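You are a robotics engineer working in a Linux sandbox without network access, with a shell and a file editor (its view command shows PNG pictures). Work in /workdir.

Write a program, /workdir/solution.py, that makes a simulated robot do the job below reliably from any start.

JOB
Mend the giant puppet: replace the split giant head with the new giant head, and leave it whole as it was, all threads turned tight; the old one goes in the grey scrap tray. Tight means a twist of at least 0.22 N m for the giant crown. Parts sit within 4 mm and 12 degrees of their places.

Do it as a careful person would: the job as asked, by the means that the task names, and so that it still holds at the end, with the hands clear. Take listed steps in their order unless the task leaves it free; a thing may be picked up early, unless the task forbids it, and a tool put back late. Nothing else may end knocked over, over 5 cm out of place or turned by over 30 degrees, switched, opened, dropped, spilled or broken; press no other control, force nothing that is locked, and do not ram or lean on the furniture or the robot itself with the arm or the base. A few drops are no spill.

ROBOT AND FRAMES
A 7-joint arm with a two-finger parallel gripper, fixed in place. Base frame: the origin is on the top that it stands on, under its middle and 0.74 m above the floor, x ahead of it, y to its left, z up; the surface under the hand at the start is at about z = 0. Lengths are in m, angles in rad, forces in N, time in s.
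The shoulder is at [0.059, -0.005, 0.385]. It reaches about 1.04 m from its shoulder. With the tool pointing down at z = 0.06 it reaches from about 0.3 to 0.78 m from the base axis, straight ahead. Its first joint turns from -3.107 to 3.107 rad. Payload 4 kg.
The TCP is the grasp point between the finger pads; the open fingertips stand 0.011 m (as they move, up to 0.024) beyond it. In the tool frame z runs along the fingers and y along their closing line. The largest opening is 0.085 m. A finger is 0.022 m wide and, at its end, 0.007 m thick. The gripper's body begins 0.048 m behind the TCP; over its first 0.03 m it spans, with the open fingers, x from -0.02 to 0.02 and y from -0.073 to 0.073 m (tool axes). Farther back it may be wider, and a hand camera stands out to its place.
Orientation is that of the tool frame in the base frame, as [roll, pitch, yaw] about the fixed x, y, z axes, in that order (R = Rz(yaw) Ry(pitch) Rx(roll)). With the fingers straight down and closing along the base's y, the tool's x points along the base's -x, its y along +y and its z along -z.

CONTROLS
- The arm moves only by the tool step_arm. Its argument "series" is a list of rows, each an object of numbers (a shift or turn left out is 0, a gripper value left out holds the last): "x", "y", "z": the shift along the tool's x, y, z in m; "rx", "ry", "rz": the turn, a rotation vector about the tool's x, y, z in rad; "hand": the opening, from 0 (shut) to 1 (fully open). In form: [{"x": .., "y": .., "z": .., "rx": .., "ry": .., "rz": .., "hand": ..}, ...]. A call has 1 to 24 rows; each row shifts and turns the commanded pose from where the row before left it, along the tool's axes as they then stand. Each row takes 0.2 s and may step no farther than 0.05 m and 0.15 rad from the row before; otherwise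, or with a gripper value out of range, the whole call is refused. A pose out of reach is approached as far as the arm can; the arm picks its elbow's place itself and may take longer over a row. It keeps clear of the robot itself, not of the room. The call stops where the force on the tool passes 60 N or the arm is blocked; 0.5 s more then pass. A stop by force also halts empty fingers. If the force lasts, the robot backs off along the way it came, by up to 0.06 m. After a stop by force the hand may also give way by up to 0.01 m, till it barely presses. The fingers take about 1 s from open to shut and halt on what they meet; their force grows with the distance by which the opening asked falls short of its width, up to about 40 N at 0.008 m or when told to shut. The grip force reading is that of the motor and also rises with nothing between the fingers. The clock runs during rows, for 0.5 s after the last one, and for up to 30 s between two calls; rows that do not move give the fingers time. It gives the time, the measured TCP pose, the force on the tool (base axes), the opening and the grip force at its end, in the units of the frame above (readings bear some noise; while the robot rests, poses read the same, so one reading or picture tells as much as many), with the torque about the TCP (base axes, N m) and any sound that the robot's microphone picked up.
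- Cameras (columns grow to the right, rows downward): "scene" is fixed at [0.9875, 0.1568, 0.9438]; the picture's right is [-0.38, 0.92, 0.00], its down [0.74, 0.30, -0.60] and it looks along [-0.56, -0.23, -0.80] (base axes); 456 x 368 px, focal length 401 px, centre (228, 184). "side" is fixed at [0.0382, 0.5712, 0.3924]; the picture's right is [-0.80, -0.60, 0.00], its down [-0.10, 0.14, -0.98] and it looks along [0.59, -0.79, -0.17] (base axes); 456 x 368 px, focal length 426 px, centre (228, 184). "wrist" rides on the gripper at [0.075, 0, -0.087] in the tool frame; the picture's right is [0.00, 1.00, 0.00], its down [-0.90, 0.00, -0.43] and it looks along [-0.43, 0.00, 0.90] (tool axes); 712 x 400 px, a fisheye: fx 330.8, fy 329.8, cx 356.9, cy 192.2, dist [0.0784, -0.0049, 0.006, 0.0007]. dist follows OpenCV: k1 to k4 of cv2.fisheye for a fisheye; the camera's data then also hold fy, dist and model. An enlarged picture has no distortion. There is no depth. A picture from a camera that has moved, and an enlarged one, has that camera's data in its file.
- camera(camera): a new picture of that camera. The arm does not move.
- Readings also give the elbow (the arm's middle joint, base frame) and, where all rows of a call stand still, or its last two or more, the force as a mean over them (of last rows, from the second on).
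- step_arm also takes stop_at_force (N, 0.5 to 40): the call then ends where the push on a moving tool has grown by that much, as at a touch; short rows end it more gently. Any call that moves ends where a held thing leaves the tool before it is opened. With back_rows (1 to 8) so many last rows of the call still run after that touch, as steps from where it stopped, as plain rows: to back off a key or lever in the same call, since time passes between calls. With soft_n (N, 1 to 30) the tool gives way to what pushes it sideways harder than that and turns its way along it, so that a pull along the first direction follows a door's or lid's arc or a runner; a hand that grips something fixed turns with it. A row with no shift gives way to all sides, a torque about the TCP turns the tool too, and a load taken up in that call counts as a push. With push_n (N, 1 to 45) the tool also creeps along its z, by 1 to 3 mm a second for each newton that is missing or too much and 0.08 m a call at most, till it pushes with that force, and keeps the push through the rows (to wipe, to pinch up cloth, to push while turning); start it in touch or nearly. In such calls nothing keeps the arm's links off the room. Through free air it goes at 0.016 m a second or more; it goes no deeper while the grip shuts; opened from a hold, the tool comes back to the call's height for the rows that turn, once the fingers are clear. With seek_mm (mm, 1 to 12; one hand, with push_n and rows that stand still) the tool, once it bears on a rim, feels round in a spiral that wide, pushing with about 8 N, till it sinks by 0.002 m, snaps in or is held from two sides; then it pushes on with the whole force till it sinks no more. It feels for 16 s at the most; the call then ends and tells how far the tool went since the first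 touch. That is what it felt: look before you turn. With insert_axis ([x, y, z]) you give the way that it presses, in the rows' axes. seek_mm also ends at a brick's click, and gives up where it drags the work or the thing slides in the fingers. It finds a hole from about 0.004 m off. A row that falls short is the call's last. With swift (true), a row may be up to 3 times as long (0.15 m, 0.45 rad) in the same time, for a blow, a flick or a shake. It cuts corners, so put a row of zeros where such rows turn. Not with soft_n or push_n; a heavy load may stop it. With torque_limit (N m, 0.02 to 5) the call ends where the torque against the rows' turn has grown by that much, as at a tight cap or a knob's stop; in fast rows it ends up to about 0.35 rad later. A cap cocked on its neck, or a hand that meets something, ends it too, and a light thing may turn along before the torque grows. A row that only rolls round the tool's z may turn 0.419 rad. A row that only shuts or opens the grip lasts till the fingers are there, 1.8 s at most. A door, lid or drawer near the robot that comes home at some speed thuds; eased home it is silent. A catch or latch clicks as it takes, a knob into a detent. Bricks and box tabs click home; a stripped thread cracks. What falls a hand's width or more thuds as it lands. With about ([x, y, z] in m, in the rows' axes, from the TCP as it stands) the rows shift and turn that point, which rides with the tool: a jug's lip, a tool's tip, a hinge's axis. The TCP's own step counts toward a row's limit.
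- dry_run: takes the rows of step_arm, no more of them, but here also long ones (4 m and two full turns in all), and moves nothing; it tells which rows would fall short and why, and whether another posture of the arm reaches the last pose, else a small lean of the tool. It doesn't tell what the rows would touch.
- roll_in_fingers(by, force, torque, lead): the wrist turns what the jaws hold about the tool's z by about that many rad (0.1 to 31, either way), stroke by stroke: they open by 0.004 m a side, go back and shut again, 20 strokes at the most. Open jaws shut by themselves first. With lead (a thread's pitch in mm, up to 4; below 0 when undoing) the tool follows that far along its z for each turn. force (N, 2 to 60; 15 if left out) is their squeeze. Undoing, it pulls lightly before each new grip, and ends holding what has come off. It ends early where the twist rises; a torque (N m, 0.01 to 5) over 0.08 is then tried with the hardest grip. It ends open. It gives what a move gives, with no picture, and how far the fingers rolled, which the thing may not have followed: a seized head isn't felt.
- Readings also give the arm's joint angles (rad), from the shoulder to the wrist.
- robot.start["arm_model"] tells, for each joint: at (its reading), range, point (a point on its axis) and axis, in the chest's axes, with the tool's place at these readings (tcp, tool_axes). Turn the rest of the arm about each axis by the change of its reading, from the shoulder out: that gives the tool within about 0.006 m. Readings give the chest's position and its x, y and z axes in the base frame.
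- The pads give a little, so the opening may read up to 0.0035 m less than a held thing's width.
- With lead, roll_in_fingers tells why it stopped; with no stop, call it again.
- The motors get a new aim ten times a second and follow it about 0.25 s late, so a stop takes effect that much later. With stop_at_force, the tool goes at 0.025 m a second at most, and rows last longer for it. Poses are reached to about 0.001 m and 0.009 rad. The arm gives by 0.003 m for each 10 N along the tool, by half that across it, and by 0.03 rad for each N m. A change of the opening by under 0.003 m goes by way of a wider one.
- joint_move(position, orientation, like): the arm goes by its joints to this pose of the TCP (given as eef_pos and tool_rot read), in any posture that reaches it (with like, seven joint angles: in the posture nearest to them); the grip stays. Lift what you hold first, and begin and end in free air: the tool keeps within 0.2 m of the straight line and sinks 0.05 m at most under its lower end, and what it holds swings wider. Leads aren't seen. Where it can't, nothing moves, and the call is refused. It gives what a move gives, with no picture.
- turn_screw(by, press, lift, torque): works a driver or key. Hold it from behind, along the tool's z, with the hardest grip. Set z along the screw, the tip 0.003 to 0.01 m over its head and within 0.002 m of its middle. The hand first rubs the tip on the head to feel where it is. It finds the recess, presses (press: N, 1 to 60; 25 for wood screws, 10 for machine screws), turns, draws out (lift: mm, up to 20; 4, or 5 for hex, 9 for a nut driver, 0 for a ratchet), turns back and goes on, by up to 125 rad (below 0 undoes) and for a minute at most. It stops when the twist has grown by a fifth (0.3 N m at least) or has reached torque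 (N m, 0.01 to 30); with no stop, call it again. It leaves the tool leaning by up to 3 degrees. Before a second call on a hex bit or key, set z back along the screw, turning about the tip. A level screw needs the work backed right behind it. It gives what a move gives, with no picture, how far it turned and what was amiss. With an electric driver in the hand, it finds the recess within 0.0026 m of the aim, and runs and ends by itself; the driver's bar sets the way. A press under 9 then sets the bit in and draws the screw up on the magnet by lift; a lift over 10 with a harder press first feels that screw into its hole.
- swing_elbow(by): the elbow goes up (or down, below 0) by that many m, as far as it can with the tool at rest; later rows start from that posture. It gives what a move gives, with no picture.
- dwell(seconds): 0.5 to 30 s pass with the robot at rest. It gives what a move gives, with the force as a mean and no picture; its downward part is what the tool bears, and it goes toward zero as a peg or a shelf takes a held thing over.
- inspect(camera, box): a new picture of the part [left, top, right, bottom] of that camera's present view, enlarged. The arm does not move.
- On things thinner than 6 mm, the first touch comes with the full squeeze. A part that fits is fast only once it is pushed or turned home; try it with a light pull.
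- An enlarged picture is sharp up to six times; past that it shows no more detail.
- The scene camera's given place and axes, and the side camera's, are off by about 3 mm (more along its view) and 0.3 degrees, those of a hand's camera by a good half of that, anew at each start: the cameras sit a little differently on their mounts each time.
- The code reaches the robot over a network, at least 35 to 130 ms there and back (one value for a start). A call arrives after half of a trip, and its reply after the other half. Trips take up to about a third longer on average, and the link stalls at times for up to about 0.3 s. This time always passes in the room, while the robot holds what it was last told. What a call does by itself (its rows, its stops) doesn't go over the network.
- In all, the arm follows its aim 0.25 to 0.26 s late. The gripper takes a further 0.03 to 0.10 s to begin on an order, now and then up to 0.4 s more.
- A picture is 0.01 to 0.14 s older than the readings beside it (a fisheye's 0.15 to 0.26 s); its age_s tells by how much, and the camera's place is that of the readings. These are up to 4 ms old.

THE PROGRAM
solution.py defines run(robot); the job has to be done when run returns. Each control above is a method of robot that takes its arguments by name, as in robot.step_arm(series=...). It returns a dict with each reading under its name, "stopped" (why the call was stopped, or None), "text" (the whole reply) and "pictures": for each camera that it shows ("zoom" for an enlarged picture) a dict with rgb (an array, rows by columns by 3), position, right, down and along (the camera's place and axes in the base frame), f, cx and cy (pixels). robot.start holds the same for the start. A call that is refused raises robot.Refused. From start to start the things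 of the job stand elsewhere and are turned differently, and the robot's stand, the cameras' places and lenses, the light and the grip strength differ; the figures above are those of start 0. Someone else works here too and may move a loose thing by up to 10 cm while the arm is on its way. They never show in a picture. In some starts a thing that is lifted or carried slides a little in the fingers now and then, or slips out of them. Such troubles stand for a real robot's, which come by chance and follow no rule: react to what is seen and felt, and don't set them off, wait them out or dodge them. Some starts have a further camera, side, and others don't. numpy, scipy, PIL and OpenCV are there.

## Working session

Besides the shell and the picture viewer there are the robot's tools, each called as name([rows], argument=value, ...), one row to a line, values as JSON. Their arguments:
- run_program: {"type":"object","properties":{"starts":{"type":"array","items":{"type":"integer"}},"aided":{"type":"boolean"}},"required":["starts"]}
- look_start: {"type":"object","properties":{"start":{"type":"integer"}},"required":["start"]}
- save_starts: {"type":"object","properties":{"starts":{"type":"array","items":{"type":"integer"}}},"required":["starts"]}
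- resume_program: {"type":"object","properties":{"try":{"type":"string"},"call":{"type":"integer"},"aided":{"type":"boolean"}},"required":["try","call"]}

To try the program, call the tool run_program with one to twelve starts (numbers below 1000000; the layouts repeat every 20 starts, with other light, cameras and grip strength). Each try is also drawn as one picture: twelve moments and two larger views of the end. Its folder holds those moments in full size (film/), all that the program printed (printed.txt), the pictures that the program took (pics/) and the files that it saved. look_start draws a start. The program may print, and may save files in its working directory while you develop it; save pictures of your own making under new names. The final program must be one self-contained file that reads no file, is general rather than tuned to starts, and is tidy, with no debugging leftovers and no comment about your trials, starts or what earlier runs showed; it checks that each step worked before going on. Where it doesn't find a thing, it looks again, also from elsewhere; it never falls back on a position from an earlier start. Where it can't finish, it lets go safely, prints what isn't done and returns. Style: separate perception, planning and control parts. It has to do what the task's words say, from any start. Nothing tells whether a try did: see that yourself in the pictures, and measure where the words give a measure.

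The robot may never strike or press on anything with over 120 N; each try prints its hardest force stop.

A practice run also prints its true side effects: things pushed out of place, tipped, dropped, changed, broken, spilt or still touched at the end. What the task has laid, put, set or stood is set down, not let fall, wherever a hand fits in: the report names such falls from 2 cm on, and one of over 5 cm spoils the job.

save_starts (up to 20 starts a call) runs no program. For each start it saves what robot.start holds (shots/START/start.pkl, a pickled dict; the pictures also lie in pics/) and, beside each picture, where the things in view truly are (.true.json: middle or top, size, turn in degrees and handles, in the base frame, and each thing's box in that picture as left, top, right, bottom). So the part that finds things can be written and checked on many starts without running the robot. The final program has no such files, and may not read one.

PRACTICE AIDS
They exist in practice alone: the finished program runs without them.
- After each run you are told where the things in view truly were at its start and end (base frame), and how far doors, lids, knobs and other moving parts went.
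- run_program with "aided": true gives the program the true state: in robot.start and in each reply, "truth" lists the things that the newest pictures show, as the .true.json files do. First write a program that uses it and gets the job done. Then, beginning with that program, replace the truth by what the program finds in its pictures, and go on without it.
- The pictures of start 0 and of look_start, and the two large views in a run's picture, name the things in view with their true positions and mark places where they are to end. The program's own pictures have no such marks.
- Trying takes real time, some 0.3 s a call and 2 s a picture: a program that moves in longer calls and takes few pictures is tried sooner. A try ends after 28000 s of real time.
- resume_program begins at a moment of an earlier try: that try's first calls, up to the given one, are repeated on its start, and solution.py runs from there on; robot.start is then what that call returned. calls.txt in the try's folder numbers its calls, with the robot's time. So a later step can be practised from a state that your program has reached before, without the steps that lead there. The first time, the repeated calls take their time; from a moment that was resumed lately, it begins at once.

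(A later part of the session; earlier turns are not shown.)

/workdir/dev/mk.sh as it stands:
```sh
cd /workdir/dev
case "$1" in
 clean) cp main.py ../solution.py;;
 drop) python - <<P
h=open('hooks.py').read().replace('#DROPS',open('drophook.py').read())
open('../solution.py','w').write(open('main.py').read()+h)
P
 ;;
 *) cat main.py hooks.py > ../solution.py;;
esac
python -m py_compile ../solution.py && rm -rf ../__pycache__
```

```bash
cd /workdir; sed -n 620,1180p dev/main.py
```

```text
    """The wrist camera, with what has been learnt about its colour cast and its place on the hand."""

    def __init__(self, robot, arm):
        self.robot, self.arm = robot, arm
        self.table, self.offset = None, np.zeros(3)

    def shoot(self, covers=(), target=None, radius=0.0):
        """A shot, enlarged around target; the gripper and the given point sets count as hiding what is behind."""
        self.arm.rest()
        hand = self.arm.pose
        data = self.robot.camera(camera='wrist')['pictures']['wrist']
        wide, zoom = Picture(data, hand.R @ self.offset), None
        self.table = table_tone(data['rgb'], self.table)
        hidden = np.any([wide.silhouette(hand(points), 0.0005) for points in gripper_blocks(round(self.arm.width / MM))]
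                        + [wide.silhouette(points, 0.004) for points in covers], 0)
        if target is not None:
            middle, half = wide.project(target), wide.f[0] * radius / norm(target - wide.pose.p)
            low, high = np.clip([middle - half, middle + half], 0, wide.size).astype(int)
            if (high - low).min() > 12:
                data = self.robot.inspect(camera='wrist', box=[*low.tolist(), *high.tolist()])['pictures']['zoom']
                zoom = Picture(data, hand.R @ self.offset)
        return Shot(wide, self.table, hidden, zoom)

    def calibrate(self, sightings, height):
        """Learns the camera's offset from (hand, seen place) pairs of one point of known height; returns the point."""
        A = np.vstack([np.c_[np.eye(3)[:, :2], -hand.R] for hand, _ in sightings])
        b = np.concatenate([place - height * UP for _, place in sightings])
        solution = np.linalg.lstsq(A, b, rcond=None)[0]
        if abs(A @ solution - b).max() > 0.003 or norm(solution[2:]) > 0.015:
            raise Mishap('the views of the crown disagree')
        self.offset = self.offset + solution[2:]
        return np.r_[solution[:2], height]


class Thing:
    """One thing of the job and where it was last seen (None while that isn't known)."""

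    def __init__(self, name, shape):
        self.name, self.shape, self.pose = name, shape, None

    @property
    def centre(self):
        return self.pose(self.shape.centre)

    @property
    def points(self):
        return self.pose(self.shape.points)


class Ground:
    """A height map of what else stands about: space is free where the table was seen through it."""

    CELL, CORNER, CELLS = 0.005, np.array([-0.3, -0.9]), (280, 360)
    TALL, SMALL = 0.3, 0.06

    def __init__(self):
        self.places = np.dstack([np.moveaxis(np.indices(self.CELLS), 0, -1) * self.CELL + self.CORNER, np.zeros(self.CELLS)])
        self.height = np.full(self.CELLS, np.nan, np.float32)

    def cells(self, points):
        index = np.rint((points[..., :2] - self.CORNER) / self.CELL).astype(int)
        return tuple(np.moveaxis(np.clip(index, 0, np.subtract(self.CELLS, 1)), -1, 0))

    def update(self, shot, known):
        """Takes in a shot; the known point sets are no part of the map."""
        clear, taken, unseen = range(3)
        covered = shot.odds[..., TABLE] < 0.4
        state, solid = (cv2.morphologyEx(mask.astype(np.uint8), cv2.MORPH_OPEN, np.ones((6, 6)))
                        for mask in (covered, covered & ~shot.woody))
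        _, labels, stats, _ = cv2.connectedComponentsWithStats(1 - state)
        state[state > solid] = unseen                                                               # perhaps a shadow
        state[(stats[:, cv2.CC_STAT_AREA] < 0.05 * state.size)[labels] & (labels > 0)] = unseen     # gold can pass for wood
        for points in known:
            state[shot.wide.silhouette(points, 0.008)] = clear
        state[cv2.dilate(shot.hidden.astype(np.uint8), np.ones((13, 13))) > 0] = unseen
        ceiling, eye = np.full(self.CELLS, self.TALL, np.float32), shot.wide.pose.p
        steep = norm((self.places - eye)[..., :2]) < 2.5 * eye[2]       # grazing views tell little
        for z in np.linspace(0.24, 0, 13):
            if z < eye[2] - 0.05:
                ceiling[steep & (shot.wide.read(state, self.places + z * UP, unseen) == clear)] = z
        ground = np.where(steep, shot.wide.read(state, self.places, unseen), unseen)
        height = np.where(np.isnan(self.height) & (ground == unseen), np.nan, np.fmin(self.height, ceiling))
        self.height = np.where(ground == taken, np.maximum(height, np.minimum(ceiling, self.SMALL)), height)

    def bar(self, points):
        """Notes that something may reach up to the lowest of these points in each cell."""
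        lowest = np.full(self.CELLS, np.inf, np.float32)
        np.minimum.at(lowest, self.cells(points), points[:, 2])
        lowest = cv2.erode(lowest, np.ones((5, 5)))
        self.height = np.where(lowest < self.TALL, np.fmax(self.height, lowest + 0.01), self.height)

    def relief(self, things, margin):
        """The map with the given things drawn in, everything widened by a margin."""
        height = np.nan_to_num(self.height, nan=self.SMALL)
        for thing in things:
            height[self.cells(thing.points)] = 0
        for thing in things:
            np.maximum.at(height, self.cells(thing.points), thing.points[:, 2])
        return cv2.dilate(height, cv2.getStructuringElement(cv2.MORPH_ELLIPSE, (2 * round(margin / self.CELL) + 1,) * 2))

    def clearance(self, relief, points):
        return (points[:, 2] - relief[self.cells(points)]).min()

    def room(self, things, floor=0.0):
        """For each cell, how far it is to anything that stands higher than floor."""
        return cv2.distanceTransform((self.relief(things, 0) < floor + 0.002).astype(np.uint8), cv2.DIST_L2, 5) * self.CELL


# ======================================================================================
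# Planning
# ======================================================================================

HOVER = 0.07                                # the hand looks from this far before it closes in
FULL_OPENING = 0.085
OPENING = {HEAD: 0.078, CROWN: 0.068}       # with room on both sides of the part
CROWN_GRIP = 0.0245                         # the TCP over the foot of a standing crown
MAX_LEAN = 1.25
TWELVE = np.arange(12) * np.pi / 6
TWENTY_FOUR = np.arange(24) * np.pi / 12
RING = 0.33, 0.64                           # the distances from the shoulder at which parts are handled best

# A grip and where it takes the part: to its goal, to a better place on the table, or dragged into the open.
Plan = namedtuple('Plan', 'hand opening target purpose')
DELIVER, PUT_RIGHT, DRAG = range(3)


def cheapest(options):
    """The options whose first item, the cost, is finite, from the lowest cost up."""
    return sorted((option for option in options if option[0] < np.inf), key=lambda option: option[0])


def standing(pose):
    return pose.tilt < 0.35


def upside_down(pose):
    return pose.tilt > np.pi - 0.35


def grips(thing, heading):
    """Ways to take a part, as (cost, hand pose). The closing line is level and crosses the part's axis."""
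    pose, is_head = thing.pose, thing.shape is HEAD
    leans, ways = np.arange(-6, 9) * 0.15, []
    if standing(pose):
        leans = np.arange(-4, 5) * 0.15
        for k, angle in enumerate(TWELVE):
            if not is_head:
                ways += [(0, heading + angle, CROWN_GRIP, 0), (1, heading + angle, CROWN_GRIP, 0.003)]
            elif k % 6 == 0:                                                # over the ears
                ways.append((0, bearing(pose.R[:, 0]) + angle, 0.060, 0))
            else:                                                           # by the ring, clear of the nose
                ways.append((1, bearing(pose.R[:, 0]) + angle, 0.075, 0))
    elif upside_down(pose):                                                 # by the neck
        ways = [(0, heading + angle, 0.010, 0.010) for angle in TWELVE]
    else:                                                                   # lying, by the ring or the band
        ways = [(30 * back, bearing(pose.R[:, 2]) + side, 0.066 if is_head else 0.016, back)
                for side in (0, np.pi) for back in (0.004, 0.008, 0.012)]
    return [(cost, hand_pose(pose([0, 0, height]), yaw, lean).backed(back))
            for cost, yaw, height, back in ways for lean in leans]


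def rough_grips(thing):
    """Yields (cost, hand pose, opening) that get a part between the fingers anyhow, with little to spare."""
    points = thing.points
    for yaw, lean, sway in product(TWENTY_FOUR, (0, 0.3, -0.3, 0.6, -0.6), (0, 0.25, -0.25)):
        hand = hand_pose(thing.centre, yaw, lean) * Pose(np.zeros(3), turn([sway, 0, 0]))
        x, y, _ = hand.inverse()(points).T
        low, high = np.percentile(y[abs(x) < 0.016], (0, 100))
        if high - low + 0.009 <= FULL_OPENING:
            skew = abs(np.sin(2 * np.arccos(np.clip(hand.R[:, 1] @ thing.pose.R[:, 2], -1, 1))))
            for back in (0.006, 0.014):
                yield skew + 2 * abs(sway) + 50 * back, (hand * Pose([0, (low + high) / 2, 0])).backed(back), high - low + 0.009


def tipped(R, tilt):
    """These axes with z brought to the given tilt by the shortest way."""
    hinge = level(bearing(R[:, 2]) + np.pi / 2)
    return turn(hinge * (tilt - Pose(np.zeros(3), R).tilt)) @ R


class Planner:
    """Chooses grips, places and paths that are in reach and clear of everything known."""

    def __init__(self, arm, ground, things, leaflet):
        self.arm, self.ground, self.things, self.leaflet = arm, ground, things, leaflet

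    def others(self, thing):
        return [other for other in self.things + [self.leaflet] if other is not thing and other.pose]

    def heading(self, p):
        return bearing(p - self.arm.shoulder)

    def twist(self, hand):
        """How far the hand is turned from facing away from the base."""
        return wrap(hand_yaw(hand) - self.heading(hand.p))

    def strain(self, hand):
        """How awkward a pose and the look from behind it are for the arm; infinite if out of reach."""
        arm = posture(hand, self.arm.shoulder)
        near, far = sorted((arm.reach, norm(hand.backed(WRIST + HOVER).p - self.arm.shoulder)))
        twist, lean = abs(self.twist(hand)), np.pi - hand.tilt
        if twist > 2.25 or lean > MAX_LEAN or near < 0.255 or far > 0.715 or np.cos(arm.bend) * np.cos(arm.sway) < np.cos(1.95):
            return np.inf
        overbent = max(0.2 - arm.bend, 0)   # past the forearm's line the arm swings its elbow out
        return 0.15 * twist ** 2 + 1.5 * lean ** 2 + 5 * lean * overbent + 20 * max(0.29 - near, far - 0.68, 0)

    def is_clear(self, hand, opening, relief):
        """Whether the hand has room at this pose, open and shut, and on its way in."""
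        wide, shut = hand_points(round(opening / MM)), hand_points(round(opening / MM) - 26)
        forearm = hand([0, 0, -WRIST]) + [0.13 * level(a) for a in range(7)]
        points = np.vstack([hand(shut), forearm] + [hand.backed(HOVER * k / 3)(wide) for k in range(4)])
        if self.leaflet.pose and self.leaflet.pose.inverse()(points)[:, 0].min() < -0.18:    # a wall may be behind it
            return False
        return self.ground.clearance(relief, points) > 0.0005

    def choose(self, thing, targets, hands, purpose, max_lean=MAX_LEAN):
        """The easiest plan among (cost, hand) that take the thing as it stands and (cost, target), or None."""
        tight, roomy = (self.ground.relief(self.others(thing), margin) for margin in (0.005, 0.02))
        opening, ups, options = OPENING[thing.shape], np.array([target.R[2] for _, target in targets]).reshape(-1, 3), []
        for cost, hand in hands:
            cost += self.strain(hand)
            if cost < np.inf and self.is_clear(hand, opening, tight):
                sight = np.linspace(hand.backed(HOVER)(EYE), thing.centre, 16)
                sight = sight[norm(sight - thing.centre) > thing.shape.radius]
                cost += 0.5 * (not self.is_clear(hand, opening, roomy)) + 1.5 * (self.ground.clearance(tight, sight) < 0)
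                grip = thing.pose.inverse() * hand
                for k in np.flatnonzero(-ups @ grip.R[:, 2] > np.cos(max_lean)):
                    extra, target = targets[k]
                    end = target * grip
                    options.append((cost + extra + self.strain(end), hand, target, end))
        refusals = Counter()
        for _, hand, target, end in cheapest(options):
            if refusals.total() > 60:
                break
            twists = round(2 * self.twist(hand)), round(2 * self.twist(end))    # like twists meet like joint ends
            if refusals[twists] < 3 and self.is_clear(end.raised(0.002), opening, tight) and self.is_smooth(hand, end):
                if self.can_reach(hand.backed(HOVER), hand, end.raised(0.02), end, end.backed(HOVER)):
                    return Plan(hand, opening, target, purpose)
                refusals[twists] += 1
        return None

    def choose_drag(self, thing, floor):
        """The easiest plan that draws a hemmed-in part along its floor into the open, or None."""
        others, points, centre = self.others(thing), thing.points + 0.004 * UP, thing.centre
        bare, tight, room = self.ground.relief(others, 0), self.ground.relief(others, 0.005), self.ground.room(others, floor)

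        def snags(shift):
            return (points[:, 2] < bare[self.ground.cells(points + shift)]).sum()

        def cramp(shift):
            radius = norm((centre + shift - self.arm.shoulder)[:2])
            return 60 * max(0.1 - room[self.ground.cells(centre + shift)], 0) + 30 * max(RING[0] - radius, radius - RING[1], 0)

        lanes = [list(takewhile(lambda shift: snags(shift) <= snags(0), np.outer(np.arange(1, 13) * 0.01, level(angle))))
                 for angle in TWENTY_FOUR]
        hands = cheapest((cost + self.strain(hand), hand, opening) for cost, hand, opening in rough_grips(thing))
        options = []
        for cost, hand, opening in islice((way for way in hands if self.is_clear(*way[1:], tight)), 30):
            body = hand(hand_points(round(opening / MM)))
            for lane in lanes:
                options += [(cost + cramp(shift) + 8 * norm(shift), hand, opening, shift)
                            for shift in takewhile(lambda shift: self.ground.clearance(tight, body + shift) > 0, lane)
                            if cramp(shift) < cramp(0) - 0.3]
        clear = (option for option in cheapest(options) if self.is_clear(Pose(option[3]) * option[1], option[2], tight))
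        for _, hand, opening, shift in islice(clear, 40):
            end = Pose(shift) * hand
            if self.strain(end) < np.inf and self.can_reach(hand.backed(HOVER), hand, end, end.backed(HOVER)):
                return Plan(hand, opening, Pose(shift) * thing.pose, DRAG)
        return None

    def place(self, thing, hold, targets):
        """The easiest of (cost, target) for a held thing. If it has slid, the fingers may land a little before it."""
        relief = self.ground.relief(self.others(thing), 0.005)
        ends = [(cost, target, target * hold.inverse()) for cost, target in targets]
        options = cheapest((cost + self.strain(end), target, end) for cost, target, end in ends)
        for gap in (0.002, 0.008, 0.015):
            clear = (option for option in options if self.is_clear(option[2].raised(gap), OPENING[thing.shape], relief))
            for _, target, end in islice(clear, 12):
                if self.can_reach(end.raised(0.02), end, end.backed(HOVER)):
                    return target
        return None

    def view_over(self, thing, twist):
        """The lowest pose over a thing from which the hand can safely look at it, or None."""
        relief = self.ground.relief(self.others(None), 0.02)
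        views = (hand_pose(thing.centre + rise * UP, self.heading(thing.centre) + twist) for rise in (0.1, 0.15, 0.2, 0.26, 0.32))
        return next((view for view in views
                     if self.strain(view) < np.inf and self.is_clear(view, FULL_OPENING, relief) and self.can_reach(view)), None)

    def is_smooth(self, start, goal):
        """Whether the wrist is no more overbent on the way than at its ends."""
        bends = [posture(pose, self.arm.shoulder).bend for pose in self.sweep(start, goal, 7)]
        return min(bends) > min(bends[0], bends[-1], 0.1) - 0.15

    def can_reach(self, *stops):
        """Whether the arm gets through these poses in turn, from where it is."""
        poses = []
        for a, b in zip((self.arm.aim,) + stops, stops):
            long = norm(a.p - b.p) > 0.1 or norm(rotvec(a.R.T @ b.R)) > 0.3
            poses += self.sweep(a, b, 10 if long else 2)[1:]
        return self.arm.can_follow(poses)

    def table_places(self, thing, near):
        """Poses on free parts of the table as (cost, pose): standing if possible, else handy for that."""
        room = self.ground.room(self.others(thing))[::8, ::8].ravel()
        spots = self.ground.places[::8, ::8].reshape(-1, 3)
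        radius = norm((spots - self.arm.shoulder)[:, :2])
        costs = 4 * norm((spots - near)[:, :2]) + 30 * np.maximum(0.1 - room, 0)
        usable = np.flatnonzero((room > 0.06) & (radius > RING[0]) & (radius < RING[1]))
        chosen = []
        for k in usable[np.argsort(costs[usable])]:
            if all(norm(spots[k] - spots[other]) > 0.05 for other in chosen):
                chosen.append(k)
        R, stances = thing.pose.R, []
        if upside_down(thing.pose):         # it is laid down first, toward any side
            stances = [(0, tipped(turn(level(self.heading(thing.centre) + angle)) @ R, 1.5)) for angle in TWELVE]
        else:
            stances = [(0, tipped(R, 0))]
            if not standing(thing.pose):    # a crown rights itself from a slant
                stances += [(12, R)] + [(5 * tilt, tipped(R, tilt)) for tilt in (0.2, 0.4) if thing.shape is CROWN]
        relief = self.ground.relief(self.others(thing), 0.02)

        @lru_cache(None)
        def awkwardness(k, direction):
            """The cost of standing up a part that lies on spot k with its top toward a direction (degrees)."""
            yaw = np.radians(direction)
            p = spots[k] + 0.04 * UP + 0.03 * level(yaw) * (thing.shape is HEAD)
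            hands = hand_pose(p, yaw, -0.9), hand_pose(p, yaw + np.pi, 0.9)
            strains = [self.strain(hand) for hand in hands if self.is_clear(hand, OPENING[thing.shape], relief)]
            return min(strains + [12]) + 3 * abs(np.cos(yaw - self.heading(p))) + 60 * max(0.1 - room[k], 0)

        places = []
        for (extra, R), k, yaw in product(stances, chosen[:20], TWELVE):
            pose = thing.shape.resting(turn(yaw * UP) @ R, spots[k], 0)
            later = awkwardness(k, round(np.degrees(bearing(pose.R[:, 2])), -1)) if pose.tilt > 1 else 0
            places.append((costs[k] + extra + later, pose))
        return places

    def tray_places(self, thing, tray):
        """Poses in the tray as (cost, pose), the way up that the thing is now."""
        relief = self.ground.relief(self.others(thing), 0.005)
        R, places = tipped(thing.pose.R, 0) if standing(thing.pose) else thing.pose.R, []
        for x in (0, -0.025, 0.025):
            for y in (0, -0.018, 0.018):
                for yaw in TWENTY_FOUR:
                    pose = thing.shape.resting(turn(yaw * UP) @ R, tray.pose([x, y, 0]), TRAY_FLOOR)
                    if self.ground.clearance(relief, pose(thing.shape.points)) > -0.002:
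                        places.append((30 * np.hypot(x, y), pose))
        return places

    def sweep(self, start, goal, count):
        """Poses from start to goal on a curve about the base that never winds the wrist up."""
        ends, shoulder = (start, goal), self.arm.shoulder
        heading, twist = self.heading(start.p), [self.twist(end) for end in ends]
        swing = wrap(self.heading(goal.p) - heading)
        polar = np.array([np.r_[norm((end.p - shoulder)[:2]), end.p[2], angle, rotvec(hand_pose(end.p, hand_yaw(end)).R.T @ end.R)]
                          for end, angle in zip(ends, twist)])
        poses = []
        for t in np.linspace(0, 1, count):
            radius, z, angle, *lean = polar[0] + t * (polar[1] - polar[0])
            p = np.r_[(shoulder + radius * level(heading + t * swing))[:2], z]
            poses.append(hand_pose(p, heading + t * swing + angle) * Pose(np.zeros(3), turn(lean)))
        return poses

    def path(self, goal, load=None, hold=None):
        """A way to the goal over everything on the table. A load is kept low, lest it fall far."""
        start = self.arm.aim
        points = hand_points(round(self.arm.width / MM))
        if load:
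            points = np.vstack([points, hold(load.shape.points[::3])])
        relief = self.ground.relief(self.others(load), 0.03)
        turning = abs(self.twist(goal) - self.twist(start)) + abs(goal.tilt - start.tilt)
        length = norm((goal.p - start.p)[:2]) + 0.15 * turning
        poses = self.sweep(start, goal, int(length / 0.017) + 2)
        z = np.array([pose.p[2] for pose in poses])
        least = z + 0.018 - [self.ground.clearance(relief, pose(points)) for pose in poses]
        wanted = np.maximum(least, z.min() if load else np.maximum(z, 0.14))
        wanted[[0, -1]] = np.maximum(least, z)[[0, -1]]
        along = np.linspace(0, length, len(poses))
        wanted = (wanted - 2 * abs(along[:, None] - along)).max(1)
        return [pose.raised(rise) for pose, rise in zip(poses, wanted - z)] + [goal]


# ======================================================================================
# Control
# ======================================================================================

class Arm:
    """Moves in base-frame poses. The arm's rows add up from its last order, so that aim is kept track of."""

    def __init__(self, robot):
        self.robot, self.reading = robot, robot.start
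        self.shoulder = np.add(robot.start['chest position'], robot.start['arm_model']['point'][1])
        self.aim, self.loaded, self.tare = self.pose, False, 0.0

    @property
    def pose(self):
        return Pose(self.reading['eef_pos'], Rotation.from_euler('xyz', self.reading['tool_rot']).as_matrix())

    @property
    def width(self):
        return self.reading['width']

    @property
    def twist(self):
        """The torque about the vertical beyond that on the free fingers, positive against a clockwise turn."""
        return self.reading['ft_torque'][2] - self.tare

    @property
    def wound(self):
        """Whether upper arm or forearm has rolled so far that joints may run into their ends."""
        joints = self.reading['joint angles']
        return abs(joints[2]) > 0.9 or abs(joints[4]) > 1.4 or joints[5] < 0

    @staticmethod
    def row(step):
        return dict(zip(('x', 'y', 'z', 'rx', 'ry', 'rz'), map(float, np.r_[step.p, rotvec(step.R)])))

    def send(self, rows, **options):
        self.reading = self.robot.step_arm(series=rows, **options)
        if self.loaded and self.width < 0.012:
            self.aim, self.loaded = self.pose, False
            raise Mishap('it slipped out of the fingers')

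    def follow(self, poses, step=0.03, roll=0.13, **options):
        """Goes through poses in rows of at most step (m) and roll (rad). False if a stop that was asked for came."""
        poses = list(poses)
        for _ in range(20):
            rows = []
            while poses and len(rows) < 24:
                whole = self.aim.inverse() * poses[0]
                spin = rotvec(whole.R)
                limit = roll if norm(spin[:2]) < 1e-6 else min(roll, 0.13)
                count = max(1, np.ceil(max(norm(whole.p) / step, norm(spin) / limit) - 1e-6))
                part = Pose(whole.p / count, turn(spin / count))
                rows.append(self.row(part))
                self.aim = self.aim * part
                if count == 1:
                    poses.pop(0)
            self.send(rows, **options)
            stopped = self.reading['stopped']
            if stopped or 'out of reach' in self.reading['text'] or options.keys() & {'soft_n', 'push_n'}:
                self.aim = self.pose
            elif not poses:
                error = self.aim.inverse() * self.pose
                self.aim = self.aim * Pose(0.3 * error.p, turn(0.3 * rotvec(error.R)))
            if stopped and not options:
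                raise Mishap(f'the arm was stopped: {stopped}')
            if stopped or not poses:
                return not stopped
        raise Mishap('the arm makes no headway')

    def move(self, goal, step=0.02, **options):
        return self.follow([goal], step, **options)

    def settle(self, goal, **options):
        """Brings the hand as exactly as it goes to a goal close by."""
        for _ in range(4):
            error = goal.inverse() * self.pose
            if norm(error.p) < 0.0005 and norm(rotvec(error.R)) < 0.012:
                break
            if not self.move(goal, 0.004, **options):
                return False
        return True

    def screw(self, angle, axis, roll, **options):
        """Turns about the upright line through axis (counterclockwise above 0), rising as the thread does."""
        start, count = self.aim, int(np.ceil(abs(angle) / roll - 1e-6))
        return self.follow([start.turned(a * UP, axis).raised(PITCH * a / (2 * np.pi))
                            for a in np.linspace(0, angle, count + 1)[1:]], roll=roll * 1.01, **options)

    def spin(self, angle):
        """Rolls quickly about the tool's own axis."""
        self.follow([self.aim * Pose(np.zeros(3), turn(angle * UP))], roll=0.4)

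    def jump(self, goal):
        """Goes to a goal high up by the joints, into the posture with the elbow up and the wrist unwound."""
        self.reading = self.robot.joint_move(position=goal.p.tolist(), like=[float(hand_yaw(goal)), 0.1, 0, 1.5, 0, 1.1, 0],
                                             orientation=Rotation.from_matrix(goal.R).as_euler('xyz').tolist())
        self.aim = self.pose

    def unwind(self):
        """Undoes what the joints have drifted by; the hand must be high up."""
        joints = self.reading['joint angles']
        if abs(joints[2]) > 0.4 or abs(joints[4]) > 0.7 or self.wound:
            with suppress(self.robot.Refused):
                self.jump(self.pose)

    def mind_elbow(self):
        """Lifts a sagging elbow. With the wrist straight that would wind it up, so then only if it must be."""
        height, straight = self.reading['elbow'][2], abs(self.reading['joint angles'][5]) < 0.4
        if height < posture(self.pose, self.shoulder).elbow - 0.07 and (height < 0.48 or not straight):
            with suppress(self.robot.Refused):
                self.reading = self.robot.swing_elbow(by=0.3)
                self.aim = self.pose

    def can_follow(self, poses):
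        rows = [self.row(a.inverse() * b) for a, b in zip([self.aim] + poses, poses)]
        try:
            return 'fall short' not in self.robot.dry_run(series=rows)['text']
        except self.robot.Refused:
            return False

    def rest(self, rows=1, **options):
        self.send([{}] * rows, **options)
        if options:
            self.aim = self.pose

    def open(self, width):
        self.loaded = False
        self.send([{'hand': min(width / FULL_OPENING, 1)}])

    def shut(self):
        self.tare = self.reading['ft_torque'][2]
        self.send([{'hand': 0}])
        self.loaded = self.width > 0.02
        if not self.loaded:
            raise Mishap('the fingers shut on nothing')


# ======================================================================================
# The job
# ======================================================================================

GOOD = 0.55                 # the quality of a match that is believed
STROKE = 2.4                # rad that the wrist turns the crown in one grip
SNUG = 0.15                 # N m: the twist that tells that the crown is down
TIGHT, ENOUGH = 0.36, 0.27  # N m: the twist aimed for, and the least that is accepted

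# Where to look over the table from: heading off the puppet's, radius of the TCP, lean.
VANTAGES = [(0, 0.50, 0.42), (0.15, 0.36, 0.15), (0.6, 0.42, 0.42), (-0.4, 0.40, 0.42), (0.1, 0.62, 0.65), (1.1, 0.38, 0.3)]


class Mender:
    def __init__(self, robot):
        self.robot, self.arm, self.ground = robot, Arm(robot), Ground()
        self.camera = Camera(robot, self.arm)
        self.things = [Thing('puppet', BODY), Thing('tray', TRAY), Thing('split head', HEAD),
                       Thing('new head', HEAD), Thing('crown', CROWN)]
        self.body, self.tray, self.old, self.new, self.crown = self.things
        self.leaflet = Thing('leaflet', LEAFLET)
        self.planner = Planner(self.arm, self.ground, self.things, self.leaflet)
        self.held = self.hold = None    # the thing in the fingers and its pose in the tool frame
        self.facing = np.eye(3)         # the way the head faces, in the axes of the puppet's plate

    # ---- knowing where things are ----

    def seat(self, height):
        return self.body.pose.raised(height)

    def on_post(self, thing):
        return bool(thing.pose) and norm((thing.pose.p - self.body.pose.p)[:2]) < 0.012 and thing.pose.p[2] > 0.09

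    def in_tray(self, place):
        return bool(self.tray.pose) and (abs(self.tray.pose.inverse()(place)[:2]) < (0.072, 0.057)).all()

    def floor(self, place):
        """The height of what a part at this place would rest on."""
        if self.body.pose and (abs(self.body.pose.inverse()(place)[:2]) < (0.052, 0.062)).all():
            return PLATE_TOP
        return TRAY_FLOOR if self.in_tray(place) else 0.0
```

```bash
cd /workdir; sed -n 1180,1752p dev/main.py
```

```text
        return TRAY_FLOOR if self.in_tray(place) else 0.0

    def figure(self):
        """The points of the puppet above its plate, with whatever sits on its post."""
        points = np.vstack([thing.points for thing in self.things if thing is self.body or self.on_post(thing)])
        return points[points[:, 2] > PLATE_TOP + 0.001]

    def look(self, thing=None):
        """A shot, enlarged on a thing if one is given."""
        covers = []
        if self.held and thing is not self.held:
            covers.append((self.arm.pose * self.hold)(self.held.shape.points))
        if self.body.pose and not (thing and (thing in (self.body, self.held) or self.on_post(thing))):
            covers.append(self.figure())
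        if thing is None:
            return self.camera.shoot(covers)
        eye = self.arm.pose(EYE)
        covers += [other.points for other in self.planner.others(thing)
                   if other.shape in (HEAD, CROWN) and not self.on_post(other) and other is not self.held
                   and norm(other.centre - eye) < norm(thing.centre - eye) - 0.03]
        return self.camera.shoot(covers, thing.centre, thing.shape.radius + 0.012)

    def note_ground(self, shot):
        known = [thing.points for thing in self.things if thing.pose and thing is not self.body and not self.on_post(thing)]
        self.ground.update(shot, known + [self.body.points[self.body.points[:, 2] < PLATE_TOP + 0.001]])

    def note_leaflet(self, shot):
        """Looks for a leaflet that leans back from the puppet: the hand has room over its face."""
        sides = [self.body.pose * Pose(np.zeros(3), turn(angle * UP)) for angle in TWELVE[::3]]
        best = best_of(track(shot, LEAFLET, side * Pose([-0.17, 0, 0]), STANDING) for side in sides)
        if best.quality > GOOD and best.edges > 0.3:
            self.leaflet.pose = best.pose * Pose([0.008, 0, 0])     # with a margin before it

    def sightings(self, shot, thing):
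        """Yields the poses in which a shot seems to show a loose thing, the nearest to where it was first."""
        is_part = thing is not self.tray
        rivals = [other.centre for other in self.planner.others(thing) if is_part and other.shape in (HEAD, CROWN)]
        last, places = thing.pose, patches(shot, thing.shape)
        if last:
            centre = thing.centre
            places = [centre] + sorted((p for p in places if 0.01 < norm((p - centre)[:2]) < 0.16), key=lambda p: norm(p - centre))
        for place in places:
            built_up = is_part and self.ground.height[self.ground.cells(place)] > 0.2 and not self.in_tray(place)
            if not built_up and all(norm(place - rival) > 0.025 for rival in rivals):
                match = search(shot, thing.shape, place, self.floor(place) if is_part else 0.0, last=last)
                if match.quality > GOOD and match.alone > 0.6 and all(
                        norm(match.pose(thing.shape.centre) - rival) > 0.03 for rival in rivals):
                    yield thing.shape.over_table(match.pose)
            last = None

    def observe(self, thing):
        """Looks closely at a thing from where the hand is. True if it is seen. A fallen head is told by its paint."""
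        shot, mounted = self.look(thing), self.on_post(thing)
        for guess in [thing.pose] if mounted else self.sightings(shot, thing):
            match = track(shot, thing.shape, guess, FREE if mounted else slack_at_rest(guess))
            fallen_head = thing.shape is HEAD and 1.0 < match.pose.tilt < 2.0
            if match.quality > GOOD and not (fallen_head and is_chipped(shot, match.pose) != (thing is self.old)):
                thing.pose = thing.shape.over_table(match.pose)
                if not mounted:
                    self.note_ground(shot)
                return True
        return False

    def spot(self, shot, thing):
        """Finds a thing in a wide shot and makes sure of it in an enlarged one."""
        last = thing.pose
        for pose in self.sightings(shot, thing):
            thing.pose = pose
            if self.observe(thing):
                return True
        thing.pose = last
        return False

    def vantage(self, heading, offset, radius, lean):
        p = self.arm.shoulder + radius * level(heading + offset)
        return hand_pose(np.r_[p[:2], 0.48], heading + offset, lean)

    def overview(self, *wanted):
        """Looks over the table, from as many sides as it takes to see the wanted things."""
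        missing = list(wanted)
        for sweep in range(2):
            for vantage in VANTAGES:
                self.travel(self.vantage(self.planner.heading(self.body.pose.p), *vantage))
                self.arm.unwind()
                shot = self.look()
                if not self.leaflet.pose:
                    self.note_leaflet(shot)
                for thing in self.things[1:]:
                    if thing.pose and thing not in wanted and not self.on_post(thing):
                        thing.pose = next(self.sightings(shot, thing), thing.pose)
                missing = [thing for thing in missing if not self.spot(shot, thing)]
                self.note_ground(shot)
                if not missing:
                    return
            for thing in missing:
                thing.pose = None
        raise Impossible(f'the {missing[0].name} is nowhere to be seen')

    def look_on_post(self, thing):
        """Looks whether a part sits or hangs on the post, and notes its pose if it does."""
        axis = self.body.pose.p
        self.travel(hand_pose(axis + (0.32 if thing.shape is HEAD else 0.29) * UP, self.planner.heading(axis)))
        upright = [R for R in thing.shape.rests if R[2, 2] > 0.99]
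        ways = {CROWN: [(THREAD_START, upright)],
                HEAD: [(HEAD_SEAT, upright), (POST_TOP - 0.003, upright), (POST_TOP - 0.008, ASKEW)]}[thing.shape]
        thing.pose = self.seat(ways[0][0])
        shot = self.look(thing)
        guesses = [search(shot, thing.shape, axis, *way).pose for way in ways]
        best = best_of(track(shot, thing.shape, guess, FREE) for guess in guesses if guess)
        thing.pose = best.pose
        lookalike = thing.shape is CROWN and best.edges < GOOD      # a bare head's top is gold too
        if lookalike or best.quality < GOOD or not self.on_post(thing):
            thing.pose = None
        return bool(thing.pose)

    def check_hold(self):
        """Sees how the held part sits in the fingers now."""
        thing = self.held
        thing.pose = self.arm.pose * self.hold
        shot = self.look(thing)
        guess = self.arm.pose * self.hold
        best = track_held(shot, thing.shape, guess, self.arm.pose)
        if best.quality < GOOD:
            raise Mishap(f'the {thing.name} is not to be made out in the fingers')
        if thing.shape is CROWN:    # it is round, so its turn about its own axis is left as it was
            axes = guess.R[:, 2], best.pose.R[:, 2]
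            best.pose.R = turn(np.cross(*axes) / np.sinc(np.arccos(min(np.dot(*axes), 1)) / np.pi)) @ guess.R
        thing.pose, self.hold = best.pose, self.arm.pose.inverse() * best.pose

    # ---- handling things ----

    def travel(self, goal):
        path = self.planner.path(goal, self.held, self.hold)
        leaning = max(np.pi - pose.tilt for pose in path) > 0.5
        leg = 5 if leaning else len(path)
        self.arm.mind_elbow()
        for k in range(0, len(path), leg):
            self.arm.follow(path[k:k + leg], 0.02 if self.held else 0.03)
            if leaning:
                self.arm.mind_elbow()
        if norm(self.arm.pose.p - goal.p) > 0.015:
            raise Mishap('the arm did not get there')

    def carry(self, target):
        self.travel(target * self.hold.inverse())

    def align(self, target):
        """Brings the held part exactly to a pose close by. False if it touches something on the way."""
        for _ in range(3):
            self.check_hold()
            error = target.inverse() * self.held.pose
            if norm(error.p) < 0.0007 and norm(rotvec(error.R)) < 0.02:
                break
            if not self.arm.settle(target * self.hold.inverse(), stop_at_force=5):
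                return False
        return True

    def take(self, thing):
        self.arm.shut()
        self.held, self.hold = thing, self.arm.pose.inverse() * thing.pose

    def let_go(self, opening=None):
        thing, self.held = self.held, None
        thing.pose = self.arm.pose * self.hold
        self.arm.open(opening or OPENING[thing.shape])
        self.arm.move(self.arm.aim.backed(HOVER), 0.01)

    def is_in_place(self, thing):
        """Whether a part is seen between the open fingers where it is thought to be."""
        match = track(self.look(thing), thing.shape, thing.pose, SLID)
        return match.quality > GOOD and norm(match.pose(thing.shape.centre) - thing.centre) < 0.004

    def survey(self, thing):
        """Looks at a part and at what is around it from high up, then from close above, from several sides."""
        self.overview()
        for twist in (1.2, 0, -1.2):
            view = self.planner.view_over(thing, twist)
            if view:
                self.travel(view)
                self.observe(thing)

    def plan_grip(self, thing, targets, max_lean, keep):
        """A plan for one of targets(), else one that betters how the part lies. keep favours the hand's present turn."""
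        planner = self.planner
        for second_look in (False, True):
            if second_look:
                self.survey(thing)
            hands = [(cost + keep * norm(rotvec(hand.R.T @ self.arm.aim.R)), hand)
                     for cost, hand in grips(thing, planner.heading(thing.centre))]
            plan = (planner.choose(thing, targets(), hands, DELIVER, max_lean)
                    or planner.choose(thing, planner.table_places(thing, thing.centre), hands, PUT_RIGHT)
                    or not self.on_post(thing) and planner.choose_drag(thing, self.floor(thing.centre)))
            if plan:
                return plan
        raise Impossible(f'the {thing.name} lies where the hand cannot get at it')

    def grasp(self, thing, targets, max_lean):
        """Takes a part once it is seen to lie still; returns the plan that goes with that grip."""
        self.arm.open(OPENING[thing.shape])
        still, plan, doubted = False, None, False
        for attempt in range(10):
            if not (still and plan.purpose == DRAG):
                wavering = still and attempt > 2 and plan.purpose == PUT_RIGHT      # then that purpose is kept
                plan = self.plan_grip(thing, list if wavering else targets, max_lean, 0.3 * still)
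            hand, hover, before = plan.hand, plan.hand.backed(HOVER), thing.centre
            if still and norm(hover.p - self.arm.aim.p) < 0.008 and norm(rotvec(hover.R.T @ self.arm.aim.R)) < 0.15:
                if abs(self.arm.width - plan.opening) > 0.002:
                    self.arm.open(plan.opening)
                self.arm.move(hover)
                self.arm.move(hand.backed(0.045), 0.01)
                if self.arm.move(hand, 0.005, stop_at_force=6) and self.arm.settle(hand, stop_at_force=6):
                    if doubted or self.is_in_place(thing):      # a doubt that proved idle came of a poor view
                        self.take(thing)
                        return plan
                    doubted = True
                self.arm.move(hover, 0.01)
            else:
                self.travel(hover)
            seen = self.observe(thing)
            shift = Pose(thing.centre - before)
            still = seen and norm(shift.p) < (0.008 if plan.purpose == DRAG else 0.003)
            doubted = doubted and seen and norm(shift.p) < 0.008
            plan = plan._replace(hand=shift * hand, target=shift * plan.target)
            if not seen and not (self.on_post(thing) and self.look_on_post(thing)):
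                self.overview(thing)
        raise Mishap(f'the {thing.name} could not be gripped')

    def drag(self, plan):
        """Draws the gripped part just over its floor to the plan's target and lets go."""
        start = self.held.centre
        shift = (plan.target(self.held.shape.centre) - start) * (1, 1, 0)
        self.arm.move(self.arm.aim.raised(0.004), 0.002)
        self.arm.move(Pose(shift) * self.arm.aim, 0.005, stop_at_force=8)
        self.arm.move(self.arm.aim.raised(self.floor(start + shift) - self.floor(start) - 0.006), 0.002, stop_at_force=4)
        self.let_go(plan.opening)

    def lift(self):
        """Takes the held part straight up, off the post if it is on it."""
        self.held.pose = self.arm.pose * self.hold
        if self.on_post(self.held):
            for _ in range(4):
                rise = STUD_TOP + 0.006 - (self.arm.pose * self.hold).p[2]
                if rise < 0.002 or self.arm.move(self.arm.aim.raised(rise), 0.005, stop_at_force=15, soft_n=3):
                    break
            else:
                raise Mishap(f'the {self.held.name} sticks on the post')
        else:
            self.arm.move(self.arm.aim.raised(0.012), 0.004)
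        self.check_hold()

    def lower(self, target):
        """Sets the held part down from just above its place and lets go."""
        self.check_hold()
        for _ in range(4):
            hand = target * self.hold.inverse()
            free = (self.arm.move(hand.raised(0.016), 0.004, stop_at_force=5)
                    and self.arm.move(hand.raised(-0.005), 0.002, stop_at_force=4))
            self.check_hold()
            gap = self.held.points[:, 2].min() - self.floor(target.p)
            if gap < (0.003 if free else 0.017) and norm(rotvec(target.R.T @ self.held.pose.R)) < 0.1:
                return self.let_go()
            self.arm.move(self.arm.aim.raised(0.01), 0.005)
        raise Mishap(f'something is under the {self.held.name}')

    def set_aside(self):
        """Puts the held part on a free part of the table."""
        thing = self.held
        thing.pose = self.arm.pose * self.hold
        near = self.body.pose.p if thing.pose.p[2] > 0.1 else thing.centre
        target = self.planner.place(thing, self.hold, self.planner.table_places(thing, near))
        if not target:
            raise Impossible(f'there is no room for the {thing.name}')
        self.carry(target.raised(0.02))
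        self.lower(target)

    def fetch(self, thing, targets, max_lean=MAX_LEAN):
        """Lifts a part, ready for one of targets(). One that has fallen or is hemmed in is first put right."""
        for _ in range(7):
            plan = self.grasp(thing, targets, max_lean)
            if plan.purpose == DRAG:
                self.drag(plan)
            else:
                self.lift()
                if plan.purpose == DELIVER:
                    return plan.target
                self.carry(plan.target.raised(0.02))
                self.lower(plan.target)
            if not self.observe(thing) or self.arm.wound:
                self.overview(thing)
        raise Impossible(f'the {thing.name} could not be put right')

    def grip_crown(self, foot, twist):
        """Grips the crown on its stud afresh, with the wrist turned by twist."""
        axis = self.body.pose.p
        hand = hand_pose(axis + (foot + CROWN_GRIP) * UP, self.planner.heading(axis) + twist)
        self.arm.loaded, self.held = False, None
        self.arm.open(0.062)
        self.arm.spin(self.planner.twist(self.arm.aim) - twist)
        if not (self.arm.move(hand, 0.005, stop_at_force=8) and self.arm.settle(hand)):
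            raise Mishap('the fingers met something beside the crown')
        self.crown.pose = self.seat(foot)
        try:
            self.take(self.crown)
        except Mishap:
            self.crown.pose = None
            raise

    def unscrew(self):
        """Turns the crown back stroke by stroke till it follows a light pull."""
        foot = np.clip(self.crown.pose.p[2], CROWN_SEAT, THREAD_START)
        for _ in range(24):
            self.grip_crown(foot, -STROKE / 2)
            self.arm.follow([self.arm.aim.raised(PITCH * STROKE / (2 * np.pi)) * Pose(np.zeros(3), turn(-STROKE * UP))], roll=0.35)
            foot = min(foot + PITCH * STROKE / (2 * np.pi), THREAD_START)
            start = self.arm.aim
            if self.arm.move(start.raised(0.006), 0.001, stop_at_force=4):
                self.check_hold()
                if self.crown.pose.p[2] > THREAD_START + 0.003:
                    return
            self.arm.move(start, 0.002)
        self.let_go()
        raise Impossible('the crown does not come loose')

    def slide_down_post(self):
        """Threads the held head over the stud and slides it down the square post."""
        self.carry(self.seat(STUD_TOP + 0.012))
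        for twist in (0, 0, 0.05, -0.05, 0.1, -0.1):
            def at(height):
                return self.seat(height).turned(twist * UP, self.body.pose.p)
            if (self.arm.pose * self.hold).p[2] > POST_TOP + 0.008:
                self.align(at(STUD_TOP + 0.004))
                self.arm.move(at(POST_TOP + 0.003) * self.hold.inverse(), 0.003, stop_at_force=5)
            if POST_TOP - 0.008 < (self.arm.pose * self.hold).p[2] <= POST_TOP + 0.008:
                self.align(at(POST_TOP + 0.003))
            for _ in range(2):
                drop = (self.arm.pose * self.hold).p[2] - HEAD_SEAT
                if drop > 0.0015:
                    self.arm.move(self.arm.aim.raised(-drop - 0.004), 0.003, stop_at_force=8, soft_n=2)
            self.check_hold()
            if self.held.pose.p[2] < HEAD_SEAT + 0.002:
                return
            self.arm.move(self.arm.aim.raised(0.005), 0.002, stop_at_force=15, soft_n=3)
        raise Mishap('the new head does not go down the post')

    def set_on_stud(self):
        """Lowers the held crown over the stud, as far as it goes."""
        axis = self.body.pose.p
        upright = Pose(axis, tipped((self.arm.pose * self.hold).R, 0))
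        spin = self.planner.heading(axis) + STROKE / 2 - hand_yaw(upright * self.hold.inverse())
        upright = upright.turned(spin * UP, axis)
        self.carry(upright.raised(STUD_TOP + 0.015))
        for attempt in range(4):
            self.align(upright.raised(STUD_TOP + 0.003))
            self.arm.move(upright.raised(CROWN_SEAT) * self.hold.inverse(), 0.002, stop_at_force=3)
            if attempt and (self.arm.pose * self.hold).p[2] > STUD_TOP - 0.004:
                self.arm.rest(4, push_n=6, seek_mm=3)
            self.check_hold()
            if self.crown.pose.p[2] < STUD_TOP - 0.004:
                return
            self.arm.move(self.arm.aim.raised(0.006), 0.002)
        raise Mishap('the crown does not go onto the stud')

    def screw_down(self):
        """Turns the crown on stroke by stroke till the twist rises."""
        foot = THREAD_START
        for stroke in range(20):
            self.grip_crown(foot, STROKE / 2)
            push = {'push_n': 4} if stroke < 3 or foot <= CROWN_SEAT else {}
            if not self.arm.screw(-STROKE, self.body.pose.p, 0.1, torque_limit=SNUG, **push):
                return
            foot = max(foot - PITCH * STROKE / (2 * np.pi), CROWN_SEAT)
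        raise Mishap('the thread of the crown does not take')

    def tighten(self):
        """Screws the crown down and on in small steps till it is tight; returns the most twist that was felt twice."""
        most = 0.0
        for twist in (0.9, 0.7, 1.1):
            if most < SNUG:
                self.screw_down()
            self.grip_crown(CROWN_SEAT, twist)
            felt = [0.0, 0.0]
            while len(felt) < 40 and sorted(felt)[-2] < TIGHT:
                self.arm.screw(-0.02, self.body.pose.p, 0.1)
                felt.append(self.arm.twist)
            most = max(most, sorted(felt)[-2])
            if most > ENOUGH:
                break
        return most

    # ---- the steps ----

    def find_puppet(self):
        """Finds the puppet, measures its axis and the camera's offset on the crown, and finds the rest."""
        scene = self.robot.start['pictures']['scene']
        ahead = self.planner.heading(scene['position'] - scene['along'] * scene['position'][2] / scene['along'][2])
        for vantage in VANTAGES + [(-0.9, 0.36, 0.42), (1.7, 0.36, 0.42)]:
            try:
                self.arm.jump(self.vantage(ahead, *vantage))
            except self.robot.Refused:
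                continue
            shot = self.camera.shoot()
            best = best_of(search(shot, PUPPET, place, 0.0) for place in patches(shot, PUPPET))
            if best.quality > 0.4 and best.alone > 0.7:
                break
        else:
            raise Mishap('the puppet is nowhere to be seen')
        self.body.pose = best.pose
        self.old.pose, self.crown.pose = self.seat(HEAD_SEAT), self.seat(CROWN_SEAT)
        self.overview(self.tray, self.new)
        axis, sightings = self.body.pose.p, []
        for twist in (1.2, 0, -1.2):
            self.travel(hand_pose(axis + 0.275 * UP, self.planner.heading(axis) + twist))
            shot = self.look(self.crown)
            match = track(shot, CROWN, self.crown.pose, SHIFTED)
            if match.quality < GOOD:
                raise Mishap('the crown is not to be made out on the puppet')
            sightings.append((self.arm.pose, match.pose.p))
            shot.hidden |= shot.wide.silhouette(self.figure(), 0.01)
            self.note_ground(shot)
        axis = self.camera.calibrate(sightings, CROWN_SEAT) * (1, 1, 0)
        self.travel(hand_pose(axis + 0.33 * UP, self.planner.heading(axis) - STROKE / 2))
        plate = track(self.look(self.body), PUPPET, Pose(axis, self.body.pose.R), STANDING).pose
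        self.body.pose = Pose(axis, turn(bearing(plate.R[:, 0]) * UP))
        self.old.pose, self.crown.pose = self.seat(HEAD_SEAT), self.seat(CROWN_SEAT)

    def take_off_crown(self):
        if self.on_post(self.crown):
            self.travel(hand_pose(self.body.pose.p + 0.27 * UP, self.planner.heading(self.body.pose.p) - STROKE / 2))
            self.unscrew()
            self.lift()
            self.set_aside()
        if not self.look_on_post(self.old):
            raise Mishap('the top of the split head is not in view')
        quarters = round(wrap(bearing(self.old.pose.R[:, 0]) - bearing(self.body.pose.R[:, 0])) / (np.pi / 2))
        self.facing = turn(quarters * np.pi / 2 * UP)

    def scrap_old_head(self):
        if self.on_post(self.crown):
            raise Impossible('the crown is in the way')
        self.overview(self.tray, *([] if self.on_post(self.old) else [self.old]))
        try:
            target = self.fetch(self.old, lambda: self.planner.tray_places(self.old, self.tray))
        except Impossible:
            if self.old.pose and self.in_tray(self.old.centre):     # it has slipped into the tray by itself
                return
            raise
        for _ in range(4):
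            self.carry(target.raised(0.05))
            before = self.tray.pose
            if not self.observe(self.tray):
                self.travel(Pose(0.03 * UP - 0.08 * level(hand_yaw(self.arm.aim))) * self.arm.aim)
                if not self.observe(self.tray):
                    raise Mishap('the tray is not where it was')
                self.carry(target.raised(0.05))
            if norm(self.tray.pose.p - before.p) < 0.006:
                break
            self.old.pose = self.arm.pose * self.hold
            target = self.planner.place(self.old, self.hold, self.planner.tray_places(self.old, self.tray))
            if not target:
                raise Mishap('the tray is out of reach with this grip')
        self.lower(target)
        if not (self.observe(self.old) and self.in_tray(self.old.centre)):
            raise Mishap('the split head is not to be seen in the tray')

    def is_seated(self, head):
        error = (self.seat(HEAD_SEAT) * Pose(np.zeros(3), self.facing)).inverse() * head.pose
        return self.on_post(head) and abs(error.p[2]) < 0.003 and norm(rotvec(error.R)) < 0.14

    def mount_new_head(self):
        if self.on_post(self.old):
            raise Impossible('the split head is in the way')
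        self.body.pose, self.facing = self.body.pose * Pose(np.zeros(3), self.facing), np.eye(3)
        if not (self.new.pose and self.is_seated(self.new)):
            if not self.on_post(self.new):
                self.overview(self.new)
            self.fetch(self.new, lambda: [(0, self.seat(HEAD_SEAT))], max_lean=0.5)
            self.slide_down_post()
            self.let_go()
            if not (self.observe(self.new) and self.is_seated(self.new)):
                raise Mishap('the new head is not down on its seat')

    def screw_on_crown(self):
        if not (self.new.pose and self.is_seated(self.new)):
            raise Impossible('the new head is not on')
        axis = self.body.pose.p
        if self.on_post(self.crown):
            self.travel(hand_pose(axis + 0.27 * UP, self.planner.heading(axis) - STROKE / 2))
            self.unscrew()
            self.arm.move(self.arm.aim.raised(-0.008), 0.002, stop_at_force=3)
        else:
            self.overview(self.crown)
            self.fetch(self.crown, lambda: [(0, self.seat(THREAD_START).turned(a * UP, axis)) for a in range(6)], max_lean=0.1)
            self.set_on_stud()
        twist = self.tighten()
        self.let_go()
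        if not (self.observe(self.crown) and self.crown.pose.p[2] < CROWN_SEAT + 0.002):
            raise Mishap('the crown went tight before it was down')
        if twist < ENOUGH:
            raise Impossible(f'the fingers got only {twist:.2f} N m onto the crown')
        print(f'The crown is tight at {twist:.2f} N m.')

    # ---- running them ----

    def recover(self):
        """Gets the hand empty and clear, and finds the part that it had."""
        thing = self.held
        if 'blocked' in (self.arm.reading.get('stopped') or ''):
            self.ground.bar(self.arm.pose(hand_points(round(self.arm.width / MM))))
        if thing and self.arm.loaded:
            thing.pose = self.arm.pose * self.hold
            if self.on_post(thing) and thing.pose.p[2] < STUD_TOP - 0.008:
                self.let_go()
            else:
                self.arm.move(self.arm.aim.raised(0.02), 0.005, stop_at_force=15)
                self.set_aside()
                return
        else:
            self.held = None
            self.arm.rest(12)
            self.arm.open(OPENING[HEAD])
            self.arm.move(self.arm.aim.backed(0.04).raised(0.02), 0.01, stop_at_force=15)
        if thing:
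            near_post = norm((self.arm.pose.p - self.body.pose.p)[:2]) < 0.2
            thing.pose = None
            if not (near_post and self.look_on_post(thing)):
                twins = [other for other in self.planner.others(thing) if other.shape is thing.shape and not self.on_post(other)]
                self.overview(*twins, thing)

    def attempt(self, step):
        """Runs a step till it has worked; returns why it didn't, or None."""
        reason, muddled = None, False
        for _ in range(7):
            try:
                if muddled:
                    self.recover()
                step()
                return None
            except (Mishap, self.robot.Refused) as mishap:
                reason, muddled = str(mishap), True
                print(f'Trying again: {reason}.')
            except Impossible as obstacle:
                return str(obstacle)
        return reason

    def withdraw(self):
        """Leaves the hand empty and high."""
        try:
            if self.held:
                self.recover()
            if self.body.pose:
                self.travel(self.vantage(self.planner.heading(self.body.pose.p), *VANTAGES[0]))
        except (Mishap, Impossible, self.robot.Refused) as trouble:
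            print(f'While withdrawing: {trouble}.')
            if self.arm.loaded:
                self.arm.move(self.arm.aim.raised(-0.3), 0.005, stop_at_force=5)
                self.let_go()

    def mend(self):
        steps = [('finding the puppet', self.find_puppet, True), ('taking the crown off', self.take_off_crown, True),
                 ('putting the split head in the tray', self.scrap_old_head, False),
                 ('mounting the new head', self.mount_new_head, False), ('screwing the crown on', self.screw_on_crown, False)]
        undone = []
        for name, step, needed in steps:
            reason = 'an earlier step failed' if any(blocking for _, blocking in undone) else self.attempt(step)
            if reason:
                undone.append((f'{name} ({reason})', needed))
                self.withdraw()
        self.withdraw()
        print('Not done: ' + '; '.join(text for text, _ in undone) + '.' if undone else 'The puppet is mended.')


def run(robot):
    Mender(robot).mend()
```

```bash
cd /workdir; for d in runs/031_*; do echo "== $d"; tail -3 $d/printed.txt | cut -c1-250; done; cat dev/drophook.py; cat dev/sm.sh; sh dev/mk.sh; tail -5 solution.py
```

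```text
== runs/031_start300
Trying again: it slipped out of the fingers.
The crown is tight at 0.37 N m.
The puppet is mended.
== runs/031_start301
Trying again: dev drop.
The crown is tight at 0.36 N m.
The puppet is mended.
== runs/031_start302
Trying again: it slipped out of the fingers.
The crown is tight at 0.36 N m.
The puppet is mended.
== runs/031_start304
Trying again: dev drop.
The crown is tight at 0.38 N m.
The puppet is mended.
== runs/031_start306
Trying again: dev drop.
Not done: taking the crown off (the crown is nowhere to be seen); putting the split head in the tray (an earlier step failed); mounting the new head (an earlier step failed); screwing the crown on (an earlier step failed).
== runs/031_start308
Trying again: dev drop.
The crown is tight at 0.36 N m.
The puppet is mended.
== runs/031_start312
Trying again: dev drop.
Trying again: dev drop.
Not done: screwing the crown on (the crown is nowhere to be seen).
== runs/031_start317
Trying again: dev drop.
Trying again: dev drop.
Not done: mounting the new head (the new head lies where the hand cannot get at it); screwing the crown on (the new head is not on).
# dev only: lets go of each part at random points, to exercise the recovery
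_rng = _rnd.Random(int(_t.time() * 1000))
_BUDGET = {'crown': 2, 'split head': 1, 'new head': 2}
def _drop(self):
    th = self.held; _BUDGET[th.name] -= 1
    log('DEVDROP', th.name, (self.arm.pose * self.hold).p * 1000)
    self.robot.step_arm(series=[{'hand': 0.8}, {}, {}])
    self.arm.reading = self.robot.step_arm(series=[{}]); self.arm.aim = self.arm.pose; self.arm.loaded = False
    raise Mishap('dev drop')
_travel0 = Mender.travel
def _travel(self, goal):
    th = self.held
    if th and _BUDGET.get(th.name, 0) > 0 and _rng.random() < 0.45:
        path = self.planner.path(goal, self.held, self.hold)
        high = [k for k in range(1, len(path)) if (path[k] * self.hold).p[2] > 0.08]
        if high:
            self.arm.follow(path[:_rng.choice(high) + 1], 0.02); _drop(self)
    return _travel0(self, goal)
Mender.travel = _travel
_hold0 = Mender.check_hold
def _hold(self):
    th = self.held
    if _BUDGET.get(th.name, 0) > 0 and 0.12 < (self.arm.pose * self.hold).p[2] and _rng.random() < 0.2: _drop(self)
    return _hold0(self)
Mender.check_hold = _hold
cd /workdir/runs; for d in $1_*; do echo "== $d $(tail -1 $d/log.txt)"; grep -E "DEVDROP|PRINT|> drag|False|stopped|short|look_on_post|LOW|Error" $d/log.txt | grep -v -E "TOUCH|torque grew" | cut -c1-${2:-170} | uniq -w 22; done
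    try: m.mend()
    except Exception: log(_tb.format_exc()); raise
    finally:
        log('END clock', _S['clock'], 'calls', _S['n'], 'cpu', _t.process_time(), 'min elbow', _S.get('elbow'), 'j3', _S.get('j3'), 'offset', m.camera.offset * 1000)
        _pk.dump(_DATA, open('data.pkl', 'wb')); np.save('ground.npy', m.ground.height)
```

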